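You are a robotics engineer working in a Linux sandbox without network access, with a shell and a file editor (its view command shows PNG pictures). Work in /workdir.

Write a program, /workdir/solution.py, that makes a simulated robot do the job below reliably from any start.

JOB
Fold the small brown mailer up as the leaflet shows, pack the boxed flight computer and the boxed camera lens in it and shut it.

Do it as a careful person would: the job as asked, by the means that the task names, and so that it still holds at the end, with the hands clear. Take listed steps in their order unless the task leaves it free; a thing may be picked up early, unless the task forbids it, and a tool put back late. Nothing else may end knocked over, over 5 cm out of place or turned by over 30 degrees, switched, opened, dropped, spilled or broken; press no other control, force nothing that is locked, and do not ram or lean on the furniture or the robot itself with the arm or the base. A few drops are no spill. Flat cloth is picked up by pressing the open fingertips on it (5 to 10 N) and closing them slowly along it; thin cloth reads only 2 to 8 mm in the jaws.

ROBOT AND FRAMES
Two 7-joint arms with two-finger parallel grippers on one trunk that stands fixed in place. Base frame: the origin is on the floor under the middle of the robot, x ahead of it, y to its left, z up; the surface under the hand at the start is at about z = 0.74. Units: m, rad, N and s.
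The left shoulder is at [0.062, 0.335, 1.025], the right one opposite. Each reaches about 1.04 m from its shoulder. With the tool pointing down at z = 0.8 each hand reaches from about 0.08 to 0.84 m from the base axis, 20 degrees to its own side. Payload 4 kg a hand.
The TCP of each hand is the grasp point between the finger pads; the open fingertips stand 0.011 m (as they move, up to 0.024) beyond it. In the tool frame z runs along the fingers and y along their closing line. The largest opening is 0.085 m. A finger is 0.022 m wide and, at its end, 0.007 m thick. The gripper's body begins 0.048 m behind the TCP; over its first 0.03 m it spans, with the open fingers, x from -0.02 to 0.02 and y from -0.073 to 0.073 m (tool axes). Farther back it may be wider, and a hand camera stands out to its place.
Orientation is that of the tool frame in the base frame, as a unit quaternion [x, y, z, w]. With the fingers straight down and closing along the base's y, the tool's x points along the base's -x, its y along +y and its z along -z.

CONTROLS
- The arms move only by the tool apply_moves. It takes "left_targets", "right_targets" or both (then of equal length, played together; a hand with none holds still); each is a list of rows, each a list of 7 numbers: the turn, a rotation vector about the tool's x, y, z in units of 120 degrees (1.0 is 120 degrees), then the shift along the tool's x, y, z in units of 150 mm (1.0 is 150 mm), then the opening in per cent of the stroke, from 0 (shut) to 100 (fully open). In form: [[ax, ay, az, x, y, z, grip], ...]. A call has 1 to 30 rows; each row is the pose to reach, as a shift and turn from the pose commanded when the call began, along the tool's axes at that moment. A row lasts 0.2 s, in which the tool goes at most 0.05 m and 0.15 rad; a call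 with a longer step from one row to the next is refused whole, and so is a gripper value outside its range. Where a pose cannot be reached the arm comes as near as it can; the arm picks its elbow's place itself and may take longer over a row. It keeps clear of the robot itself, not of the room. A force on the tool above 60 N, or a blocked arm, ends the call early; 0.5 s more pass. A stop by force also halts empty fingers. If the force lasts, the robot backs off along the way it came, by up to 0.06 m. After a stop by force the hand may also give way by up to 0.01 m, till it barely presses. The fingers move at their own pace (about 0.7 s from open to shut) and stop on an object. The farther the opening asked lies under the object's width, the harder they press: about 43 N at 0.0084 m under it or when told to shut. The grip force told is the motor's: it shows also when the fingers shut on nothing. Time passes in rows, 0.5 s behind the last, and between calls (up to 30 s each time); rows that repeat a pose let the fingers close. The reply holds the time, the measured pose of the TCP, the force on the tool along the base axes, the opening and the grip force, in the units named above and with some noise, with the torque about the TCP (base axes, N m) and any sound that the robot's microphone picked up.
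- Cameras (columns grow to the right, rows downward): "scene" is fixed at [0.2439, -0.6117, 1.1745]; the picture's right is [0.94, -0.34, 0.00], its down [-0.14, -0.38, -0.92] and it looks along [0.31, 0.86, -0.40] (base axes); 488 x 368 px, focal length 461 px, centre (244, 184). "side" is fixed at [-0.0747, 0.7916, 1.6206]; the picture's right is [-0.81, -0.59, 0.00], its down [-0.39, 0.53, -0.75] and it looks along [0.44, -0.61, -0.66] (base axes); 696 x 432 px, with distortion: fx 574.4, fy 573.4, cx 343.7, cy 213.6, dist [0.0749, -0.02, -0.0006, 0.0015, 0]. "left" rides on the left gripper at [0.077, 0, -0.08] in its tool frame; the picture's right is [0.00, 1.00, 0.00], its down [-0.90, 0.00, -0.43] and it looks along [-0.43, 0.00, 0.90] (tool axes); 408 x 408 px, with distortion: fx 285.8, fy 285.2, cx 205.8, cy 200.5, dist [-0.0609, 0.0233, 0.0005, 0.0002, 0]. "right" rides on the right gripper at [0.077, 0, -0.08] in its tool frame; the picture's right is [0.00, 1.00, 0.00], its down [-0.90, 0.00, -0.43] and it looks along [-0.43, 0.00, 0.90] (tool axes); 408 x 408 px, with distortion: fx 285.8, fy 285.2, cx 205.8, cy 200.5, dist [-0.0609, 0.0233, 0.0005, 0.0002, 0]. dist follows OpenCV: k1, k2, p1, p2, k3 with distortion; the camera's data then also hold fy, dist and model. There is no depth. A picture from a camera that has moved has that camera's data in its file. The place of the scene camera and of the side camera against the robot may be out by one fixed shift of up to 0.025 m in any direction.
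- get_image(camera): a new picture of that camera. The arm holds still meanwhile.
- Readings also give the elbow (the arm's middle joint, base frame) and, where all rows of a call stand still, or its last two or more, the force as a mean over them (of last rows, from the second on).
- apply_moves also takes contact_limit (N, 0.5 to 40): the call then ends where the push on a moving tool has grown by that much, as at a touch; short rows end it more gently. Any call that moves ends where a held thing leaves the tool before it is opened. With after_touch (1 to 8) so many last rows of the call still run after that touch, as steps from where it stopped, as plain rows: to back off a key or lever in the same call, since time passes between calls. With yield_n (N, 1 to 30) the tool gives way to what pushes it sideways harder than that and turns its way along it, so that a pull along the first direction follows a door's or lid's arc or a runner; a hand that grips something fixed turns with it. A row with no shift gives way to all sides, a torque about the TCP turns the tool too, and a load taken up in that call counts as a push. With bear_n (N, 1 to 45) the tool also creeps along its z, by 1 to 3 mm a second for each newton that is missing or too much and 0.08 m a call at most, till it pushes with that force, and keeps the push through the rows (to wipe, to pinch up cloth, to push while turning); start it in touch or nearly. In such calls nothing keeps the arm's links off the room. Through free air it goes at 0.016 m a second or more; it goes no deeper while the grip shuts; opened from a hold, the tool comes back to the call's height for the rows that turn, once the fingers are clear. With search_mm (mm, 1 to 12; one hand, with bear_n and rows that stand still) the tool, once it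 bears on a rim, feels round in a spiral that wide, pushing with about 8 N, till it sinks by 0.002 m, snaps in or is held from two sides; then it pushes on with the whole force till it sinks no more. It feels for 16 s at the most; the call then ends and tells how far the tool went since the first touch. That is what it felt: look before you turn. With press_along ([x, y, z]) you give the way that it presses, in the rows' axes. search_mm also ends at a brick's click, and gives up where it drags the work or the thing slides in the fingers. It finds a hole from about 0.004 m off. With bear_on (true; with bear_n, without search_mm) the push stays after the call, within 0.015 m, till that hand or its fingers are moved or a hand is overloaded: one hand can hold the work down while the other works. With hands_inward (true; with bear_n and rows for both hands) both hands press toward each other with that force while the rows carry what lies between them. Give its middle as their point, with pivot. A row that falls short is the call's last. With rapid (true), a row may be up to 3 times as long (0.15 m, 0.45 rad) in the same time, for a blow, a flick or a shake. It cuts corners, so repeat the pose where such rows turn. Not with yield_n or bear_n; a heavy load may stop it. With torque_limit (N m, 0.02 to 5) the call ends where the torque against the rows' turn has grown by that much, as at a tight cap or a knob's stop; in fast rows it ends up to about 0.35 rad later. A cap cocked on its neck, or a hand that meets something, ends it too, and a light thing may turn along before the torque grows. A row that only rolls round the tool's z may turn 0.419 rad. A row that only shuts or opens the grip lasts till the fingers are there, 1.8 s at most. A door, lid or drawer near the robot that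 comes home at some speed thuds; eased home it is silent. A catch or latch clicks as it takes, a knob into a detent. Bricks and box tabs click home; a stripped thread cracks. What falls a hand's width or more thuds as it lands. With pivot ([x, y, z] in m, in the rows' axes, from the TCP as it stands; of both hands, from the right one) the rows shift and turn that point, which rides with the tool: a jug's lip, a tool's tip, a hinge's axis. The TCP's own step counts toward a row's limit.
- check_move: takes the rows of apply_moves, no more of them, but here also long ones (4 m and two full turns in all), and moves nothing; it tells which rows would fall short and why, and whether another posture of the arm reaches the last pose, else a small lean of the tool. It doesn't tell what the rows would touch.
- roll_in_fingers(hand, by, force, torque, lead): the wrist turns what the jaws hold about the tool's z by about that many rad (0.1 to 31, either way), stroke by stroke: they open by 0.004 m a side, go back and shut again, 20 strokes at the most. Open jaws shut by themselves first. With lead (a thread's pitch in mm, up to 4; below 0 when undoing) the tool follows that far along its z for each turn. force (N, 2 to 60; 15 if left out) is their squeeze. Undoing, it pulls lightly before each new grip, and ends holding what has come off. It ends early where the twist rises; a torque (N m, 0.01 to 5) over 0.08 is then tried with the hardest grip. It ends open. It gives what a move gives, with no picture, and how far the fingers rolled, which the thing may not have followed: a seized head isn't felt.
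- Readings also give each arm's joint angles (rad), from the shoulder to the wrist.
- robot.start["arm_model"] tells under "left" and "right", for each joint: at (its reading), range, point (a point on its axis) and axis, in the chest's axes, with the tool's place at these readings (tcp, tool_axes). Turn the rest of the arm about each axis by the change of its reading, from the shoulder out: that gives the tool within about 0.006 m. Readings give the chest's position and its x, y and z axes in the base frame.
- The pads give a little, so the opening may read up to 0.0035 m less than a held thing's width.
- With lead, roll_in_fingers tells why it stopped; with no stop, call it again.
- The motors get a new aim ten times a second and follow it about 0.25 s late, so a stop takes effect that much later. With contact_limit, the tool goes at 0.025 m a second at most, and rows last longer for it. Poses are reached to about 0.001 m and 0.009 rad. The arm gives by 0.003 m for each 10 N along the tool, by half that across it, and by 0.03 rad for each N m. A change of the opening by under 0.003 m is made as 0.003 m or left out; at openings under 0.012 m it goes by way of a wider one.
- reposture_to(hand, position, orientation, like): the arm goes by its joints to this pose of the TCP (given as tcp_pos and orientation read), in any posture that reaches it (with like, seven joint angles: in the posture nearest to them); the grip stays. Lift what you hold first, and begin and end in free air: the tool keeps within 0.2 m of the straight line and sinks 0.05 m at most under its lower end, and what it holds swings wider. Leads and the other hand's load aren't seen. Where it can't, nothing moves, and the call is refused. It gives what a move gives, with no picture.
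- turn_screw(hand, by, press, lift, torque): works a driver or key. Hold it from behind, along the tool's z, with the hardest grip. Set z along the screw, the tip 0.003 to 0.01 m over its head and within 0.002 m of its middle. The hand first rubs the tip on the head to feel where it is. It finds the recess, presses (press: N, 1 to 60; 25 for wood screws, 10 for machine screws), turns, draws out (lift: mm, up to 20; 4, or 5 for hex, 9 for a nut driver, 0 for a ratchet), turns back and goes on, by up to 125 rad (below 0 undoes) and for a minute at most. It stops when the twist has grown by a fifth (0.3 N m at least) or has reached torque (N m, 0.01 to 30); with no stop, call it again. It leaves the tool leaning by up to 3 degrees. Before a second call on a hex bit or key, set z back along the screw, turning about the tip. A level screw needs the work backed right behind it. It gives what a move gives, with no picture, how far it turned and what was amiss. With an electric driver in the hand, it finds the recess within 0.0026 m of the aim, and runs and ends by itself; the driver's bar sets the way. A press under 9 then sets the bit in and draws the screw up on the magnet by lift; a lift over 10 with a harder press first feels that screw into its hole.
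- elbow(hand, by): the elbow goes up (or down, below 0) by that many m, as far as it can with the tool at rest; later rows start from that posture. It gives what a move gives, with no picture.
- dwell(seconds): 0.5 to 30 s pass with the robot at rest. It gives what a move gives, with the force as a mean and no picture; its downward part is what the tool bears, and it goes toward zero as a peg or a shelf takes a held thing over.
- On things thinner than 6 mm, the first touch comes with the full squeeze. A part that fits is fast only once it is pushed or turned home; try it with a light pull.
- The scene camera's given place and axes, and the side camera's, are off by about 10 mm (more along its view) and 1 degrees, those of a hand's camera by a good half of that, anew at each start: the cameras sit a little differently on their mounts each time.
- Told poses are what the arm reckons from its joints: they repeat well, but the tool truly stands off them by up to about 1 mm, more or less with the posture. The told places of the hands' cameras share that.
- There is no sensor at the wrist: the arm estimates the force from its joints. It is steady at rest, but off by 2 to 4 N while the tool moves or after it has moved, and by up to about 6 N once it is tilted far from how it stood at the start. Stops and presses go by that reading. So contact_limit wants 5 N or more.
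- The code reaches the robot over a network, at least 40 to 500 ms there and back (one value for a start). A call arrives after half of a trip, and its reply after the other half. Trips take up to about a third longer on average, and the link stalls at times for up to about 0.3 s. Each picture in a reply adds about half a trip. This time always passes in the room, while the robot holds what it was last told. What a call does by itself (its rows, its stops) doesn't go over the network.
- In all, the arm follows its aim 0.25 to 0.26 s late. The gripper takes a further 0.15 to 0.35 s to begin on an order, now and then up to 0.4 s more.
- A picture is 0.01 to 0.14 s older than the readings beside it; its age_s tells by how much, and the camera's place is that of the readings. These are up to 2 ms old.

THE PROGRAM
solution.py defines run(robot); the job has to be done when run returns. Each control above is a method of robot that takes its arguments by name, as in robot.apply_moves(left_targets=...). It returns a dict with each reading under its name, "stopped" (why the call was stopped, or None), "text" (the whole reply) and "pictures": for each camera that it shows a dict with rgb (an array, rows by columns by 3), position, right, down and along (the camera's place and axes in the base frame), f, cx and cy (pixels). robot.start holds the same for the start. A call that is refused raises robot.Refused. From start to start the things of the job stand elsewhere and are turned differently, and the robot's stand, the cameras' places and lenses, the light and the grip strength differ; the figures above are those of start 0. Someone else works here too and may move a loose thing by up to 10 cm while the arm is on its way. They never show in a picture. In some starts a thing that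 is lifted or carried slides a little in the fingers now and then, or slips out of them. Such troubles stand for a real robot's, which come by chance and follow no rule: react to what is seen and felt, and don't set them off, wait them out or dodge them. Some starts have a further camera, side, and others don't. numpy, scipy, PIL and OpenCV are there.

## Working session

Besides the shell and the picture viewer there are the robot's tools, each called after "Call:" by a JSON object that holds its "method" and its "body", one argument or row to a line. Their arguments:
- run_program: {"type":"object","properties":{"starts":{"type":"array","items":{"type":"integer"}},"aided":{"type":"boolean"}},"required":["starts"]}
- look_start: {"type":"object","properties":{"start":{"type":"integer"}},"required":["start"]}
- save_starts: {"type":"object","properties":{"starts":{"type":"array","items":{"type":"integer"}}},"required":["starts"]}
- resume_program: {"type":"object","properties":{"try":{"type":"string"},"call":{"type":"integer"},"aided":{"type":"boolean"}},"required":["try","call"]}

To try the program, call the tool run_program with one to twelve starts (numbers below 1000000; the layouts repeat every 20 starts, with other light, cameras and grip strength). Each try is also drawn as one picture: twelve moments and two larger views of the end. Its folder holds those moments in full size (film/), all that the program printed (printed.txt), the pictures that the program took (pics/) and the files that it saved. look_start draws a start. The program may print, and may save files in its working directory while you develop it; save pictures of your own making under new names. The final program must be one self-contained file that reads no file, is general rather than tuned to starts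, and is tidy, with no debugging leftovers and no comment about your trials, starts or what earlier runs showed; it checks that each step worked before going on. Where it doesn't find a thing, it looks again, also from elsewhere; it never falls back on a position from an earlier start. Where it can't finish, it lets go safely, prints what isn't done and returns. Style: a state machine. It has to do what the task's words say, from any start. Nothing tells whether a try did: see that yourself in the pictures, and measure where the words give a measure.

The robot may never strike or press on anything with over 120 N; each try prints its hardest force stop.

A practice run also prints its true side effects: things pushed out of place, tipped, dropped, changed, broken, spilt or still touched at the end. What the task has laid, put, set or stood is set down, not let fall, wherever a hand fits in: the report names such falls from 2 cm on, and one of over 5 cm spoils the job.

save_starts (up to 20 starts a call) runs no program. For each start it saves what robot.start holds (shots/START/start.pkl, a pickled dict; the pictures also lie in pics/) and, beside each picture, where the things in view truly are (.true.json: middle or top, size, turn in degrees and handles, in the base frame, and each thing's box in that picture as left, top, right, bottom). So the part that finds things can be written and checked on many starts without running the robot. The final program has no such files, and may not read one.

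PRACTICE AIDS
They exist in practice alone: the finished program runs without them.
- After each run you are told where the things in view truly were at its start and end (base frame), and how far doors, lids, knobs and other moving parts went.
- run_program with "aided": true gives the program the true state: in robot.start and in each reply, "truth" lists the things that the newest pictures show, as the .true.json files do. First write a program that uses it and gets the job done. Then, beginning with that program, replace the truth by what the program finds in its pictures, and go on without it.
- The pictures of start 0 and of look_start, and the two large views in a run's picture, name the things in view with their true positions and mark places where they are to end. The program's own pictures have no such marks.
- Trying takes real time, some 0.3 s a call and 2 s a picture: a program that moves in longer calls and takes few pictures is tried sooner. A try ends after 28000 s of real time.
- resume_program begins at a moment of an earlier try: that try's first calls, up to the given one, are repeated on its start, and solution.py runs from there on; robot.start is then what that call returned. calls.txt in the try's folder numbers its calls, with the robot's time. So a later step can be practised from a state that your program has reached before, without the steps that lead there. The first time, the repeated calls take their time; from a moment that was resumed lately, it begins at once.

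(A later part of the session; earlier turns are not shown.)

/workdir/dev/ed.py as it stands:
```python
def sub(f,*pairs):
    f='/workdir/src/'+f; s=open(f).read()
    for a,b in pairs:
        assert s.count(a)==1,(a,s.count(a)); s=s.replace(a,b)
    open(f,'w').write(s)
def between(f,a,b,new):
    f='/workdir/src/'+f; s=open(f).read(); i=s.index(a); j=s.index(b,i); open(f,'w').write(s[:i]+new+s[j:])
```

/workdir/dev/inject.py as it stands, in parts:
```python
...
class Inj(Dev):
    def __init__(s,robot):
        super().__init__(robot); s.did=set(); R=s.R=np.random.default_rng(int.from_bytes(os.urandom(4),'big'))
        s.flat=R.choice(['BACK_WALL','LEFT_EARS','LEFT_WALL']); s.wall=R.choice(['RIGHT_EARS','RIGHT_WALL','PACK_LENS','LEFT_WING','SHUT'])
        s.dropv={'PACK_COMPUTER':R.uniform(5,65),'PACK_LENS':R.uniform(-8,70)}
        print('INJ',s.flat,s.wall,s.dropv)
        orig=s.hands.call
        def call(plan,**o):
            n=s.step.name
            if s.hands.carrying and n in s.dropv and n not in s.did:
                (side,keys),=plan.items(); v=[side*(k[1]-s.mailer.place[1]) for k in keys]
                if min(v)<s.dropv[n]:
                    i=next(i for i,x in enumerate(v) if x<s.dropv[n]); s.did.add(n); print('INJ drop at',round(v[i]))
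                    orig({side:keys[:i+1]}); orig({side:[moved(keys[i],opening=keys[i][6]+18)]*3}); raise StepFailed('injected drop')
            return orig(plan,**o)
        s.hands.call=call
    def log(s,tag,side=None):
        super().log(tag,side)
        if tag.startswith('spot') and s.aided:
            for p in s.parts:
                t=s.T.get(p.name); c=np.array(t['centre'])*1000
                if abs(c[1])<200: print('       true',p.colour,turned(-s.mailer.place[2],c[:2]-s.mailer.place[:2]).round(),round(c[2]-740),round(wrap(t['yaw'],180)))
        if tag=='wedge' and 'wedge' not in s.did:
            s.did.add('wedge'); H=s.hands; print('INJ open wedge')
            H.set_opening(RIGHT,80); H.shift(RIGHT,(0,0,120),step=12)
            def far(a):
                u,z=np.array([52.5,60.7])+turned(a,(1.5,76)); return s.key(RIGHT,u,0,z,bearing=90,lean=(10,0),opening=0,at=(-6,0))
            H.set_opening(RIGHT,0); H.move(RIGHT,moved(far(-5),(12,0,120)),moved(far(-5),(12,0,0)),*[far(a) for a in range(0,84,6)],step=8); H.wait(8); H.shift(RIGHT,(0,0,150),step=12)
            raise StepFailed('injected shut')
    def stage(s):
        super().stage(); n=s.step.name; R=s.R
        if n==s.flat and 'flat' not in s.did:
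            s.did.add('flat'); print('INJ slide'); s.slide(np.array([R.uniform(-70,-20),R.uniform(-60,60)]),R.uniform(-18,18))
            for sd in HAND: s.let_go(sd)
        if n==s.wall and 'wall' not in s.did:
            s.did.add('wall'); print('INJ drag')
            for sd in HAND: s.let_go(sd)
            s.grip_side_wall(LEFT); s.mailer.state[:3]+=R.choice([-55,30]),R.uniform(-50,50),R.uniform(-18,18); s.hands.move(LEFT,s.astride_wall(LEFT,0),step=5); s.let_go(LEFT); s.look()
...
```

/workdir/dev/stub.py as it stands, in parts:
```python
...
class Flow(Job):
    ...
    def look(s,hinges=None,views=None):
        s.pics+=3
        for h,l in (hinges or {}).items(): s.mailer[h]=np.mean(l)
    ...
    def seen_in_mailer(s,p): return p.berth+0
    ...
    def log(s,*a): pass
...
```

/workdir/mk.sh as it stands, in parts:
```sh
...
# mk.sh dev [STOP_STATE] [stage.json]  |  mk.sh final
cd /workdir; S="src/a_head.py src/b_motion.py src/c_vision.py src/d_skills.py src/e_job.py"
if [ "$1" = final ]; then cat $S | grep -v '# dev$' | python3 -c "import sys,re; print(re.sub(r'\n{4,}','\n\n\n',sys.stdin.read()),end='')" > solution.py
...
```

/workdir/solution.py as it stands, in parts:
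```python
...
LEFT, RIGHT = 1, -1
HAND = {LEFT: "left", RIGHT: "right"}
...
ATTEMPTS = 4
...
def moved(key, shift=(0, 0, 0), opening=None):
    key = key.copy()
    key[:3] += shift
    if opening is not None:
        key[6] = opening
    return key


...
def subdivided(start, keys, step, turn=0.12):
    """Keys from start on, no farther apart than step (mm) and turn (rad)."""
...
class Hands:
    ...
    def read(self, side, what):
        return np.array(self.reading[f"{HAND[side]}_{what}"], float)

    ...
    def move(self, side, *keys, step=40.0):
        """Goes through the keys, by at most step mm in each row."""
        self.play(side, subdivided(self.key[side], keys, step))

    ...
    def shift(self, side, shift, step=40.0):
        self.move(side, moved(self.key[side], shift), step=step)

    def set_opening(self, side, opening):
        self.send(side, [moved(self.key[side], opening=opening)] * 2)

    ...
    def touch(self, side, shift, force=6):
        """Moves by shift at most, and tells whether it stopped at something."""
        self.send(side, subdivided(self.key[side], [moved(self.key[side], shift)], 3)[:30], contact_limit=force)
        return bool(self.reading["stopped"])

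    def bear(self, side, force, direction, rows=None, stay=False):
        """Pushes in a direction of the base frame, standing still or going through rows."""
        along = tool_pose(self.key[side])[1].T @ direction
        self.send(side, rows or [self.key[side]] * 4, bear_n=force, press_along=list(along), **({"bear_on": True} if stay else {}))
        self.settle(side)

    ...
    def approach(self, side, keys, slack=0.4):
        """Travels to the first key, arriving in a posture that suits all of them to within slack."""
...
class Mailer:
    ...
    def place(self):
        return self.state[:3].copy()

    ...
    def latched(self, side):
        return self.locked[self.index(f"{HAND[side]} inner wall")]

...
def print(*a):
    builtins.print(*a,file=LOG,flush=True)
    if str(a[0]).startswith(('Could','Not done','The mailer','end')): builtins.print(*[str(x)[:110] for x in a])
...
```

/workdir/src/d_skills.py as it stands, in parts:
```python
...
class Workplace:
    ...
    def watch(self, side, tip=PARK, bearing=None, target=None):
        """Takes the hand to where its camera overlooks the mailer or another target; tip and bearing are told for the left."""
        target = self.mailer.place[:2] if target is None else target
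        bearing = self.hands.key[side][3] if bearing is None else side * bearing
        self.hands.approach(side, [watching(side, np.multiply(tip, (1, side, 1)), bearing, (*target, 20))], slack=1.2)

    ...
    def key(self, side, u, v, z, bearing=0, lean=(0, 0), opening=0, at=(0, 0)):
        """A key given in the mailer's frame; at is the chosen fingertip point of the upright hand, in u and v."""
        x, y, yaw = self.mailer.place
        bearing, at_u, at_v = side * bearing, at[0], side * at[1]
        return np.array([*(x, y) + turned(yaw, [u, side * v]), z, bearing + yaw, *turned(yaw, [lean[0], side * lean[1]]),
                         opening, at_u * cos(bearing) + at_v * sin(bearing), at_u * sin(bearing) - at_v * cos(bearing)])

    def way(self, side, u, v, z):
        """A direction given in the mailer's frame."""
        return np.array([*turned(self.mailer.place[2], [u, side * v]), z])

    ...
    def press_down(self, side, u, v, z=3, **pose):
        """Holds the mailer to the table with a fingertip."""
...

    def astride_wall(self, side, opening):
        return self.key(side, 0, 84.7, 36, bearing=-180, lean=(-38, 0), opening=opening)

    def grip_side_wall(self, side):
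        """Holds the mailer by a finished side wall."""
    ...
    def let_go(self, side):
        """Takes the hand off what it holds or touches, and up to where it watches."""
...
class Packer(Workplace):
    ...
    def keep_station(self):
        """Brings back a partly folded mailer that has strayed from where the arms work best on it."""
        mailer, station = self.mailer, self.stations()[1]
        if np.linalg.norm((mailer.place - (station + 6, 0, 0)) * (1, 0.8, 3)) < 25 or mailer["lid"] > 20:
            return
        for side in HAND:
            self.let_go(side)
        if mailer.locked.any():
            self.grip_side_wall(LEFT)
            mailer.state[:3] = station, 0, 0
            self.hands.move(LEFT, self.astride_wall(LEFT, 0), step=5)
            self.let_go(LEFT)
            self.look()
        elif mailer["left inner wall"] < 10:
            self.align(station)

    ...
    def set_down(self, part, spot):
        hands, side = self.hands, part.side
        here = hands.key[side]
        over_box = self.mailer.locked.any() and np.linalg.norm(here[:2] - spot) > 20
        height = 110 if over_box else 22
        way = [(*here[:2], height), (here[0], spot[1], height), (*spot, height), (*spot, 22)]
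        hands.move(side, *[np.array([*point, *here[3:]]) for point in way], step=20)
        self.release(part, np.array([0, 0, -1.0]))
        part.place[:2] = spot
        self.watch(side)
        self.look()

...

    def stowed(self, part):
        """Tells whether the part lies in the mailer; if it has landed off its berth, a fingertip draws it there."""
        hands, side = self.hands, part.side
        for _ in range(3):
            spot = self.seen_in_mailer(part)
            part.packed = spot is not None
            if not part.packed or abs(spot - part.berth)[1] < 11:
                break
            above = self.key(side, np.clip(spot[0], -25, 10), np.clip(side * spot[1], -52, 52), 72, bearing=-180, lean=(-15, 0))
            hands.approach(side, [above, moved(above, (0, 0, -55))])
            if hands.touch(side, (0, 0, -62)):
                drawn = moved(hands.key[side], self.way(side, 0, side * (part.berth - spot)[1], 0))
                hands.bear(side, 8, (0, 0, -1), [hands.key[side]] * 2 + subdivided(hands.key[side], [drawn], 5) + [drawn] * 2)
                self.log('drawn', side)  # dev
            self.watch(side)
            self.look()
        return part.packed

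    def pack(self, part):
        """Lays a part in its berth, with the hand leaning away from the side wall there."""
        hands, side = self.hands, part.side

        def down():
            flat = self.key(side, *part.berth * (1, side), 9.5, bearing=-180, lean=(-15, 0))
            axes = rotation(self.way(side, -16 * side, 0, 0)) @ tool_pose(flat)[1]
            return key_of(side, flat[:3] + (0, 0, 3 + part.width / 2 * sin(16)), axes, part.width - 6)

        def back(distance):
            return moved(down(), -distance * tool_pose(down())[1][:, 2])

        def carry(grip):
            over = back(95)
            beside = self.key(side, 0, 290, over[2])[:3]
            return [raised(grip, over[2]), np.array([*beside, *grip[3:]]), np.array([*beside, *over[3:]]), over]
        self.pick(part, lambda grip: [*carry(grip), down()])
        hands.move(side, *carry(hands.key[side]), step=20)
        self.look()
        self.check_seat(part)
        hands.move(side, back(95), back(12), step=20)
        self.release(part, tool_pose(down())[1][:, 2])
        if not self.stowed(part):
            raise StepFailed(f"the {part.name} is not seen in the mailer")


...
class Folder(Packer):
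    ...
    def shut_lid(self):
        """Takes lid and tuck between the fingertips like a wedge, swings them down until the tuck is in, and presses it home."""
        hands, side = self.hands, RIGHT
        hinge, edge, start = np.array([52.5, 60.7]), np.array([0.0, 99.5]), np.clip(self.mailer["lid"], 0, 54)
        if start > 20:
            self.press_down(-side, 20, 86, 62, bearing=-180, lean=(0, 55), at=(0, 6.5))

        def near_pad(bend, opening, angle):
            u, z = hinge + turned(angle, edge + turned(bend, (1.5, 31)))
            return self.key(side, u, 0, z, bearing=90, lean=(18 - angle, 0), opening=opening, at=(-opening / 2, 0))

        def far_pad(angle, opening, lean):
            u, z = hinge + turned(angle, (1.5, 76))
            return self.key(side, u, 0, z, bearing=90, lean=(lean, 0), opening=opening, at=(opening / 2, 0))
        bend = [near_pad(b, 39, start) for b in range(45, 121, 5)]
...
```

```bash
cd /workdir; python3 - <<'E'
exec(open('/workdir/dev/ed.py').read())
between('d_skills.py','    def stowed(','    def pack(','''    def stowed(self, part):
        """Tells whether the part lies in the mailer, and sees to it that it is out of the way of the lid's flaps."""
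        for _ in range(ATTEMPTS):
            spot = self.seen_in_mailer(part)
            part.packed = spot is not None
            if not part.packed or (abs(spot - part.berth) < (7, 9)).all():
                break
            self.draw_to_berth(part, spot)
        return part.packed

    def draw_to_berth(self, part, spot):
        """Draws a part over the mailer's floor under a fingertip."""
        hands, side = self.hands, part.side
        self.press_on_wall(-side)
        above = self.key(side, *np.clip(spot * (1, side), (-25, -52), (10, 52)), 72, bearing=-180, lean=(-15, 0))
        hands.approach(side, [above, moved(above, (0, 0, -55))])
        if hands.touch(side, (0, 0, -62)):
            here = hands.key[side]
            there = moved(here, self.way(side, *(part.berth - spot) * (1, side), 0))
            hands.bear(side, 8, (0, 0, -1), [here, here, *subdivided(here, [there], 5), there, there])
            self.log('drawn', side)  # dev
        self.watch(side)
        self.let_go(-side)
        self.look()

''')
sub('d_skills.py',
('''    def astride_wall(''','''    def press_on_wall(self, side):
        """Holds the mailer by the top of a finished side wall, from outside."""
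        self.press_down(side, 0, 86, 62, bearing=-180, lean=(0, 55), at=(0, 6.5))

    def astride_wall('''),
('''            self.press_down(-side, 20, 86, 62, bearing=-180, lean=(0, 55), at=(0, 6.5))
''','''            self.press_on_wall(-side)
'''),
('''        if mailer.locked.any():
            self.grip_side_wall(LEFT)
            mailer.state[:3] = station, 0, 0
            self.hands.move(LEFT, self.astride_wall(LEFT, 0), step=5)
            self.let_go(LEFT)
            self.look()
''','''        if mailer.latched(LEFT):
            side = RIGHT if mailer.latched(RIGHT) and mailer.place[1] > 0 else LEFT
            self.grip_side_wall(side)
            mailer.state[:3] = station, 0, 0
            self.hands.move(side, self.astride_wall(side, 0), step=5)
            self.let_go(side)
            self.look()
'''),
("over_box = self.mailer.locked.any() and","over_box = self.mailer.latched(RIGHT) and"))
s=open('/workdir/dev/inject.py').read()
s=s.replace("H.set_opening(RIGHT,80); H.shift(RIGHT,(0,0,120),step=12)","H.set_opening(RIGHT,80); H.shift(RIGHT,(0,0,120),step=12); s.press_on_wall(LEFT)")
s=s.replace("print('INJ slide'); s.slide","print('INJ slide'); [s.let_go(sd) for sd in HAND]; s.slide")
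s=s.replace("R.choice(['BACK_WALL','LEFT_EARS','LEFT_WALL'])","R.choice(['LEFT_WALL','none'])").replace("R.choice(['RIGHT_EARS','RIGHT_WALL','PACK_LENS','LEFT_WING','SHUT'])","R.choice(['none','LEFT_WING','SHUT'])")
open('/workdir/dev/inject.py','w').write(s)
E
for s in 23 24 27 29; do sed -n '/INJ slide/,/== RIGHT_EARS/p' runs/047_start$s/log.txt | grep -E "INJ|look|Could|==" | head -7 | cut -c1-75 | tr '\n' '|'; echo; done; python3 dev/stub.py 12 2>&1 | tail -1 | cut -c1-300; ./mk.sh dev; cat dev/inject.py >> solution.py; python3 -m py_compile solution.py
```

```text
INJ slide|267 look [467  -1   1] err [-0.3 -0.4  0.6] q0.51  |274 look [410   4   5] err [0.1 2.  0.4] q0.49  |289 look [410   3   5] err [0.3 1.1 0.4] q0.54  |296 look [463   0   1] err [0.8 0.7 0.6] q0.53  |307 look [462  -1   0] err [-0.5 -0.2  0.3] q0.62  |327 look [464   1   1] err [-0.2 -0.4 -0.3] q0.63   fw83/85 bw84/83 lfe94/9|
INJ slide|257 look [467   0   1] err [ 0.3  0.5 -0.4] q0.55  |264 look [415 -59 -11] err [ 1.1 -1.1 -0.4] q0.51  |277 look [415 -59 -11] err [ 0.9 -1.3 -0.4] q0.53  |284 look [463   0   0] err [ 1.1 -0.2 -0.3] q0.51  |297 look [462   0  -1] err [-0.3 -0.3 -0.6] q0.57  |315 look [461   3   0] err [-1.7  2.9  0.1] q0.58   liw44/39|
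INJ slide|184 look [463   0   1] err [0.  0.6 0.6] q0.48  |191 look [409 -12   1] err [0.2 1.3 0.5] q0.51  |Could not fold up the back wall: the boxed camera lens is not in the finger|235 look [409 -14   0] err [-0.3 -1.  -0.2] q0.58   bw42 lbe4/0 rbe2/0|== BACK_WALL call 235 t540.5 real 868 cpu 44|245 look [409 -12   1] err [0.1 0.8 0.5] q0.53  |
INJ slide|307 look [464  -1   1] err [-1.  -0.8 -0.1] q0.60  |314 look [440  48   2] err [-1.  -0.   0.1] q0.56  |328 look [440  48   2] err [-1.1 -0.2  0.1] q0.57  |335 look [464   3   0] err [-0.   0.1 -0.2] q0.57  |345 look [466   1   1] err [ 2.4 -1.7  0.9] q0.59  |368 look [467   5   1] err [ 1.  -0.1  0.2] q0.54   fw83/84 bw83/83 lfe97/9|
12 700 [462.   0.   0.] blue[388. 336.]>[353. 340.] red[ 399. -338.]>[ 373. -380.] slide slide slide t 960 calls 332 rep 21 pics 117 cpu 8
```

```bash
cd /workdir && ls && wc -l src/*.py && cat mk.sh && cat dev/inject.py
```

```text
__pycache__
dev
mk.sh
old
pics
runs
shots
solution.py
src
src_044
src_046
start0
summ.py
   71 src/a_head.py
  284 src/b_motion.py
  362 src/c_vision.py
  648 src/d_skills.py
  128 src/e_job.py
 1493 total
#!/bin/bash
# mk.sh dev [STOP_STATE] [stage.json]  |  mk.sh final
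cd /workdir; S="src/a_head.py src/b_motion.py src/c_vision.py src/d_skills.py src/e_job.py"
if [ "$1" = final ]; then cat $S | grep -v '# dev$' | python3 -c "import sys,re; print(re.sub(r'\n{4,}','\n\n\n',sys.stdin.read()),end='')" > solution.py
else cat $S dev/armmodel.py dev/real.py > solution.py; echo "STOP='$2'" >> solution.py
 if [ -n "$3" ]; then echo "RESUME=json.loads('''$(cat $3)''')" >> solution.py; else echo "RESUME=None" >> solution.py; fi
fi; python3 -m py_compile solution.py

import os
class Inj(Dev):
    def __init__(s,robot):
        super().__init__(robot); s.did=set(); R=s.R=np.random.default_rng(int.from_bytes(os.urandom(4),'big'))
        s.flat=R.choice(['LEFT_WALL','none']); s.wall=R.choice(['none','LEFT_WING','SHUT'])
        s.dropv={'PACK_COMPUTER':R.uniform(5,65),'PACK_LENS':R.uniform(-8,70)}
        print('INJ',s.flat,s.wall,s.dropv)
        orig=s.hands.call
        def call(plan,**o):
            n=s.step.name
            if s.hands.carrying and n in s.dropv and n not in s.did:
                (side,keys),=plan.items(); v=[side*(k[1]-s.mailer.place[1]) for k in keys]
                if min(v)<s.dropv[n]:
                    i=next(i for i,x in enumerate(v) if x<s.dropv[n]); s.did.add(n); print('INJ drop at',round(v[i]))
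                    orig({side:keys[:i+1]}); orig({side:[moved(keys[i],opening=keys[i][6]+18)]*3}); raise StepFailed('injected drop')
            return orig(plan,**o)
        s.hands.call=call
    def log(s,tag,side=None):
        super().log(tag,side)
        if tag.startswith('spot') and s.aided:
            for p in s.parts:
                t=s.T.get(p.name); c=np.array(t['centre'])*1000
                if abs(c[1])<200: print('       true',p.colour,turned(-s.mailer.place[2],c[:2]-s.mailer.place[:2]).round(),round(c[2]-740),round(wrap(t['yaw'],180)))
        if tag=='wedge' and 'wedge' not in s.did:
            s.did.add('wedge'); H=s.hands; print('INJ open wedge')
            H.set_opening(RIGHT,80); H.shift(RIGHT,(0,0,120),step=12); s.press_on_wall(LEFT)
            def far(a):
                u,z=np.array([52.5,60.7])+turned(a,(1.5,76)); return s.key(RIGHT,u,0,z,bearing=90,lean=(10,0),opening=0,at=(-6,0))
            H.set_opening(RIGHT,0); H.move(RIGHT,moved(far(-5),(12,0,120)),moved(far(-5),(12,0,0)),*[far(a) for a in range(0,84,6)],step=8); H.wait(8); H.shift(RIGHT,(0,0,150),step=12)
            raise StepFailed('injected shut')
    def stage(s):
        super().stage(); n=s.step.name; R=s.R
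        if n==s.flat and 'flat' not in s.did:
            s.did.add('flat'); print('INJ slide'); [s.let_go(sd) for sd in HAND]; s.slide(np.array([R.uniform(-70,-20),R.uniform(-60,60)]),R.uniform(-18,18))
            for sd in HAND: s.let_go(sd)
        if n==s.wall and 'wall' not in s.did:
            s.did.add('wall'); print('INJ drag')
            for sd in HAND: s.let_go(sd)
            s.grip_side_wall(LEFT); s.mailer.state[:3]+=R.choice([-55,30]),R.uniform(-50,50),R.uniform(-18,18); s.hands.move(LEFT,s.astride_wall(LEFT,0),step=5); s.let_go(LEFT); s.look()
def run(robot):
    d=Inj(robot)
    try: d.run()
    except SystemExit: pass
    print('end',d.hands.reading.get('clock'),f'real {time.time()-d.t0:.0f} cpu {time.process_time():.0f}')
```

```bash
cd /workdir && cat src/a_head.py src/b_motion.py
```

```text
"""Folds the mailer, packs the two boxed parts in it and shuts it.

Lengths are in mm and angles in degrees unless noted; heights count from the table top.
The mailer's frame has its origin in the middle of the floor panel, u toward the lid and v to
the left.  Motions are written for the left hand and mirrored for the right one.
"""
from enum import Enum

import cv2
import numpy as np
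from scipy.optimize import least_squares
from scipy.spatial.distance import cdist
from scipy.spatial.transform import Rotation

LEFT, RIGHT = 1, -1
HAND = {LEFT: "left", RIGHT: "right"}
TABLE_Z = 740.0
STROKE = 85.0
PARK = (430.0, 310.0, 270.0)
OVER_TABLE, OVER_LID = 100.0, 230.0
WORK_AREA = (430.0, 0.0)
CAMERA_AT = (77.0, 0.0, -80.0)
CAMERA_AIM = (-0.3, 0.0, 0.954)
EDGE_CONTRAST = 0.018
EDGE_SHADOW = 2.0
PART_HEIGHT = 17.0
SLIDING_POINTS = (((0, 185), (0, -185)), ((168, 92), (-76, -98)), ((165, 0), (-80, 0)), ((168, -92), (-76, 98)))
HALF_RAISED = 33.0
SET_TIME = 8.0
ATTEMPTS = 4


class StepFailed(Exception):
    """A step did not have the effect that it should have."""


def sin(degrees):
    return np.sin(np.radians(degrees))


def cos(degrees):
    return np.cos(np.radians(degrees))


def wrap(degrees, period=360.0):
    return (degrees + period / 2) % period - period / 2


def turned(degrees, xy):
    """The plane vector(s) xy turned counter-clockwise."""
    return np.asarray(xy, float) @ np.array([[cos(degrees), sin(degrees)], [-sin(degrees), cos(degrees)]])


def rotation(vector_degrees):
    return cv2.Rodrigues(np.radians(np.asarray(vector_degrees, float)))[0]


def rotation_vector(matrix):
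    return Rotation.from_matrix(matrix).as_rotvec()


def grid(centre, spans, steps):
    """The points of a regular grid, one to a row."""
    lines = [c + step * np.arange(-(span // step), span // step + 1) for c, span, step in zip(centre, spans, steps)]
    return np.stack(np.meshgrid(*lines), -1).reshape(-1, len(lines))


def grown(mask, pixels):
    return cv2.dilate(np.uint8(mask), np.ones((2 * pixels + 1,) * 2, np.uint8)) > 0


# ---------------------------------------------------------------- arms and hands
#
# A "key" is a hand pose as nine numbers: x, y, z of a chosen point at the fingertips; the
# compass bearing of the hand's camera; the wrist's lean toward x and toward y; the opening;
# and the place of that chosen point along the tool's x and y.

def fingertip_reach(opening):
    """How far the fingertips stand beyond the TCP."""
    return np.sqrt(57.5 ** 2 - (opening / 2 - 5.7) ** 2) - 33.2


def tool_pose(key):
    """TCP position (m) and tool axes of a key."""
    x, y, z, bearing, lean_x, lean_y, opening, at_x, at_y = key
    upright = np.array([[cos(bearing), sin(bearing), 0], [sin(bearing), -cos(bearing), 0], [0, 0, -1]])
    axes = rotation([-lean_y, lean_x, 0]) @ upright
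    return ([x, y, z + TABLE_Z] - axes @ [at_x, at_y, fingertip_reach(opening)]) / 1000, axes


def key_of(side, tip, axes, opening):
    """The key of a hand whose fingertips are centred on tip."""
    wrist = -axes[:, 2]
    lean = wrist[:2] / max(np.linalg.norm(wrist[:2]), 1e-9) * np.degrees(np.arccos(np.clip(wrist[2], -1, 1)))
    camera = rotation([lean[1], -lean[0], 0]) @ axes[:, 0]
    bearing = wrap(np.degrees(np.arctan2(camera[1], camera[0])) + 40 * side) - 40 * side
    return np.array([*tip, bearing, *lean, opening, 0, 0])


def watching(side, tip, bearing, target):
    """The key of an open hand at tip, leaning so that its camera has the target in sight."""
    key = np.array([*tip, bearing, 0, 0, STROKE, 0, 0], float)
    for _ in range(8):
        position, axes = tool_pose(key)
        sight = np.array(target) + (0, 0, TABLE_Z) - 1000 * position - axes @ CAMERA_AT
        turn = np.degrees(np.cross(axes @ CAMERA_AIM, sight / np.linalg.norm(sight)))
        key[4:6] = key_of(side, tip, rotation(turn) @ axes, STROKE)[4:6]
    return key


def moved(key, shift=(0, 0, 0), opening=None):
    key = key.copy()
    key[:3] += shift
    if opening is not None:
        key[6] = opening
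    return key


def referred(key, at):
    """The same pose, told by another point at the fingertips."""
    return np.array([*key[:3] + tool_pose(key)[1][:, :2] @ (at - key[7:]), *key[3:7], *at])


def raised(key, height):
    return moved(key, (0, 0, max(0.0, height - key[2])))


def parked(side, key):
    return np.array([PARK[0], side * PARK[1], PARK[2], side * max(side * key[3], -160), *key[4:6] / 2, *key[6:]])


def subdivided(start, keys, step, turn=0.12):
    """Keys from start on, no farther apart than step (mm) and turn (rad)."""
    out = []
    for key in keys:
        start = referred(start, key[7:])
        (p0, r0), (p1, r1) = tool_pose(start), tool_pose(key)
        swing = np.radians(np.linalg.norm(key[3:6] - start[3:6]))
        way = max(1000 * np.linalg.norm(p1 - p0), np.linalg.norm(key[:3] - start[:3]))
        n = int(max(1, np.ceil(way / step - 1e-6), np.ceil(swing / turn)))
        out += [start + (key - start) * i / n for i in range(1, n + 1)]
        start = key
    return out


class Arm:
    """Kinematics of one arm, used to pick postures that keep its joints off their ends."""

    def __init__(self, model, chest, side):
        self.side = side
        self.at = np.array(model["at"])
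        self.axes = np.array(model["axis"]) / np.linalg.norm(model["axis"], axis=1)[:, None]
        self.points = np.array(model["point"]) + chest
        self.low, self.high = np.array(model["range"]).T
        self.tcp = np.array(model["tcp"]) + chest
        self.tool = Rotation.from_matrix(np.array(model["tool_axes"]).T).as_matrix()

    def forward(self, q):
        """TCP, tool axes, joint points and joint axes for a batch of postures."""
        frame, origin = np.tile(np.eye(3), (len(q), 1, 1)), np.zeros((len(q), 3))
        points, axes = [], []
        for axis, point, angle in zip(self.axes, self.points, (q - self.at).T[:, :, None, None]):
            points.append(frame @ point + origin)
            axes.append(frame @ axis)
            k = np.cross(np.eye(3), axis)
            frame = frame @ (np.eye(3) + np.sin(angle) * k + (1 - np.cos(angle)) * k @ k)
            origin = points[-1] - frame @ point
        return frame @ self.tcp + origin, frame @ self.tool, np.stack(points, 1), np.stack(axes, 1)

    def reach(self, q, key, rounds):
        """The postures q moved to the key by the least joint motion, and how awkward each is."""
        position, orientation = tool_pose(key)
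        for _ in range(rounds):
            tcp, tool, points, axes = self.forward(q)
            miss = np.hstack([position - tcp, 0.3 * rotation_vector(orientation @ tool.transpose(0, 2, 1))])
            jacobian = np.concatenate([np.cross(axes, tcp[:, None] - points), 0.3 * axes], 2)
            normal = jacobian.transpose(0, 2, 1) @ jacobian + 1e-4 * np.eye(6)
            step = (jacobian @ np.linalg.solve(normal, miss[..., None]))[..., 0]
            q = np.clip(q + step / np.maximum(1, abs(step).max(1, keepdims=True) / 0.5), self.low, self.high)
        room = np.minimum(q - self.low, self.high - q)
        elbow = points[:, 3]
        cost = (np.exp(-room / 0.15).sum(1) * 3 + np.exp(-(q[:, 5] / 0.3) ** 2) + 0.1 * q[:, 2] ** 2
                + 8 * np.maximum(0, 0.17 - self.side * elbow[:, 1]) + 8 * np.maximum(0, 1.15 - elbow[:, 2]))
        return q, cost + 300 * np.maximum(0, np.linalg.norm(miss, axis=1) - 0.003)

    def follow(self, q, start, keys):
        """How awkward it gets to follow the keys from each of the postures q."""
        costs = []
        for key in subdivided(start, [start, *keys], 50, 0.2):
            q, cost = self.reach(q, key, 3)
            costs.append(cost)
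        return 0.7 * np.max(costs, 0) + 0.3 * np.mean(costs, 0)

    def postures(self, keys):
        """Postures at the first key, led by the one from which the others are followed most easily."""
        seeds = np.array([[0.5, 0.5, swivel, 1.7, roll, bend, spin] for swivel in (-0.9, -0.45, 0, 0.45, 0.9)
                          for roll in (-2.2, -1, 0, 1, 2.2) for bend in (-1.1, 1.1) for spin in (-1.8, 0, 1.8)])
        q = self.reach(seeds, keys[0], 20)[0]
        costs = self.follow(q, keys[0], keys[1:])
        return q[costs.argsort()], np.sort(costs)


class Hands:
    """Moves the hands through keys and keeps track of what they were last told."""

    def __init__(self, robot):
        self.robot = robot
        self.reading = robot.start
        chest = np.array(robot.start["chest position"])
        self.arm = {side: Arm(robot.start["arm_model"][name], chest, side) for side, name in HAND.items()}
        self.key = {side: self.measured_key(side) for side in HAND}
        self.aim = {side: self.pose(side) for side in HAND}
        self.clear_z = OVER_TABLE
        self.clicks = 0
        self.carrying = False

    def take_in(self, reading):
        self.reading = reading
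        self.clicks += "click" in reading["text"]

    def read(self, side, what):
        return np.array(self.reading[f"{HAND[side]}_{what}"], float)

    def opening(self, side):
        return 1000 * float(self.read(side, "grip_width"))

    def pose(self, side):
        return self.read(side, "tcp_pos"), Rotation.from_quat(self.read(side, "orientation")).as_matrix()

    def measured_key(self, side):
        position, axes = self.pose(side)
        opening = np.clip(self.opening(side), 0, STROKE)
        return key_of(side, 1000 * position + axes[:, 2] * fingertip_reach(opening) - [0, 0, TABLE_Z], axes, opening)

    def lag(self, side):
        """Where the hand is, less where it was sent."""
        return 1000 * (self.read(side, "tcp_pos") - tool_pose(self.key[side])[0])

    def settle(self, side):
        """Takes the hand's measured place for the commanded one; exact when it bears no load."""
        self.key[side] = moved(self.key[side], self.lag(side))
        self.aim[side] = self.read(side, "tcp_pos"), self.aim[side][1]

    def reckon_anew(self, side):
        """Starts afresh from the hand's measured pose."""
        self.key[side], self.aim[side] = self.measured_key(side), self.pose(side)

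    def rows(self, side, keys):
        p0, r0 = self.aim[side]
        return [[*rotation_vector(r0.T @ r) / np.radians(120), *r0.T @ (p - p0) / 0.15, 100 * key[6] / STROKE]
                for key, (p, r) in zip(keys, map(tool_pose, keys))]

    def call(self, plan, **options):
        """One call with the keys that the plan gives for each hand; tells how many of them are left."""
        targets = {HAND[side] + "_targets": self.rows(side, keys) for side, keys in plan.items()}
        self.take_in(self.robot.apply_moves(**targets, **options))
        whole = not self.reading["stopped"] and "out of reach" not in self.reading["text"]
        for side, keys in plan.items():
            if whole:
                self.key[side], self.aim[side], left = keys[-1], tool_pose(keys[-1]), 0
            else:
                p0, r0 = self.aim[side] = self.pose(side)
                nearest = int(np.argmin([np.linalg.norm(p - p0) + 0.1 * np.linalg.norm(r - r0) for p, r in map(tool_pose, keys)]))
                self.key[side], left = keys[nearest], len(keys) - nearest
                self.settle(side)
        return left

    def send(self, side, keys, **options):
        """Plays up to 30 keys, and takes them up again where the fingers have merely lost touch."""
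        for _ in range(12):
            left = self.call({side: keys}, **options)
            stopped = self.reading["stopped"]
            if left and not stopped: self.note(side, 'short', left, len(keys), self.reading["text"][:200])  # dev
            if "contact_limit" in options if stopped else left <= 1:
                return
            if self.carrying or "left the tool" not in str(stopped):
                break
            keys = keys[-left:]
        raise StepFailed(f"the {HAND[side]} hand was held up ({stopped or 'out of reach'})")

    def move(self, side, *keys, step=40.0):
        """Goes through the keys, by at most step mm in each row."""
        self.play(side, subdivided(self.key[side], keys, step))

    def play(self, side, rows):
        for first in range(0, len(rows), 30):
            self.send(side, rows[first:first + 30])

    def shift(self, side, shift, step=40.0):
        self.move(side, moved(self.key[side], shift), step=step)

    def set_opening(self, side, opening):
        self.send(side, [moved(self.key[side], opening=opening)] * 2)

    def wait(self, seconds):
        self.take_in(self.robot.dwell(seconds=seconds))

    def touch(self, side, shift, force=6):
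        """Moves by shift at most, and tells whether it stopped at something."""
        self.send(side, subdivided(self.key[side], [moved(self.key[side], shift)], 3)[:30], contact_limit=force)
        return bool(self.reading["stopped"])

    def bear(self, side, force, direction, rows=None, stay=False):
        """Pushes in a direction of the base frame, standing still or going through rows."""
        along = tool_pose(self.key[side])[1].T @ direction
        self.send(side, rows or [self.key[side]] * 4, bear_n=force, press_along=list(along), **({"bear_on": True} if stay else {}))
        self.settle(side)

    def park(self, side):
        """Takes the hand up and over to its own side, as near as its present posture allows."""
        here = self.key[side]
        rows = subdivided(here, [raised(here, self.clear_z), parked(side, here)], 40)
        if self.call({side: rows[:30]}):
            self.reckon_anew(side)

    def reposture(self, side, key, postures):
        """Goes by the joints to the key, in the first of the postures that the arm can get into."""
        position, axes = tool_pose(key)
        for posture in postures:
            try:
                self.take_in(self.robot.reposture_to(hand=HAND[side], position=list(position), like=list(posture),
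                                                     orientation=list(Rotation.from_matrix(axes).as_quat())))
            except self.robot.Refused:
                self.note(side, 'refused', posture.round(1))  # dev
                continue
            self.key[side], self.aim[side] = key, (position, axes)
            return
        raise StepFailed(f"the {HAND[side]} arm found no way into its posture")

    def approach(self, side, keys, slack=0.4):
        """Travels to the first key, arriving in a posture that suits all of them to within slack."""
        arm, here = self.arm[side], self.key[side]
        way = [raised(keys[0], self.clear_z), *keys]
        home = parked(side, keys[0])
        lead = [raised(here, self.clear_z)]
        if abs(home[3] - here[3]) > 30:
            lead += [parked(side, here), home]
        as_it_is = arm.follow(self.read(side, "joint angles")[None], here, [*lead, *way])[0]
        if as_it_is > slack:
            postures, costs = arm.postures([home, *way])
            if min(costs[0], as_it_is) > 1.6: self.note(side, 'awkward', round(costs[0], 2), round(as_it_is, 2))  # dev
            if as_it_is > costs[0] + slack:
                self.park(side)
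                self.reposture(side, moved(home, opening=here[6]), postures[costs < costs[0] + 1][:6])
                lead = []
        self.move(side, *lead, *way[:2])
        askew = np.linalg.norm(rotation_vector(self.pose(side)[1].T @ self.aim[side][1])) > 0.02
        if askew or np.linalg.norm(self.lag(side)) > 0.8:
            if askew or np.linalg.norm(self.lag(side)) > 2.5: self.note(side, 'lag', askew, self.lag(side).round(1))  # dev
            self.aim[side] = self.pose(side) if askew else (self.pose(side)[0], self.aim[side][1])
            self.move(side, keys[0])

    def note(self, *what): pass  # dev
```

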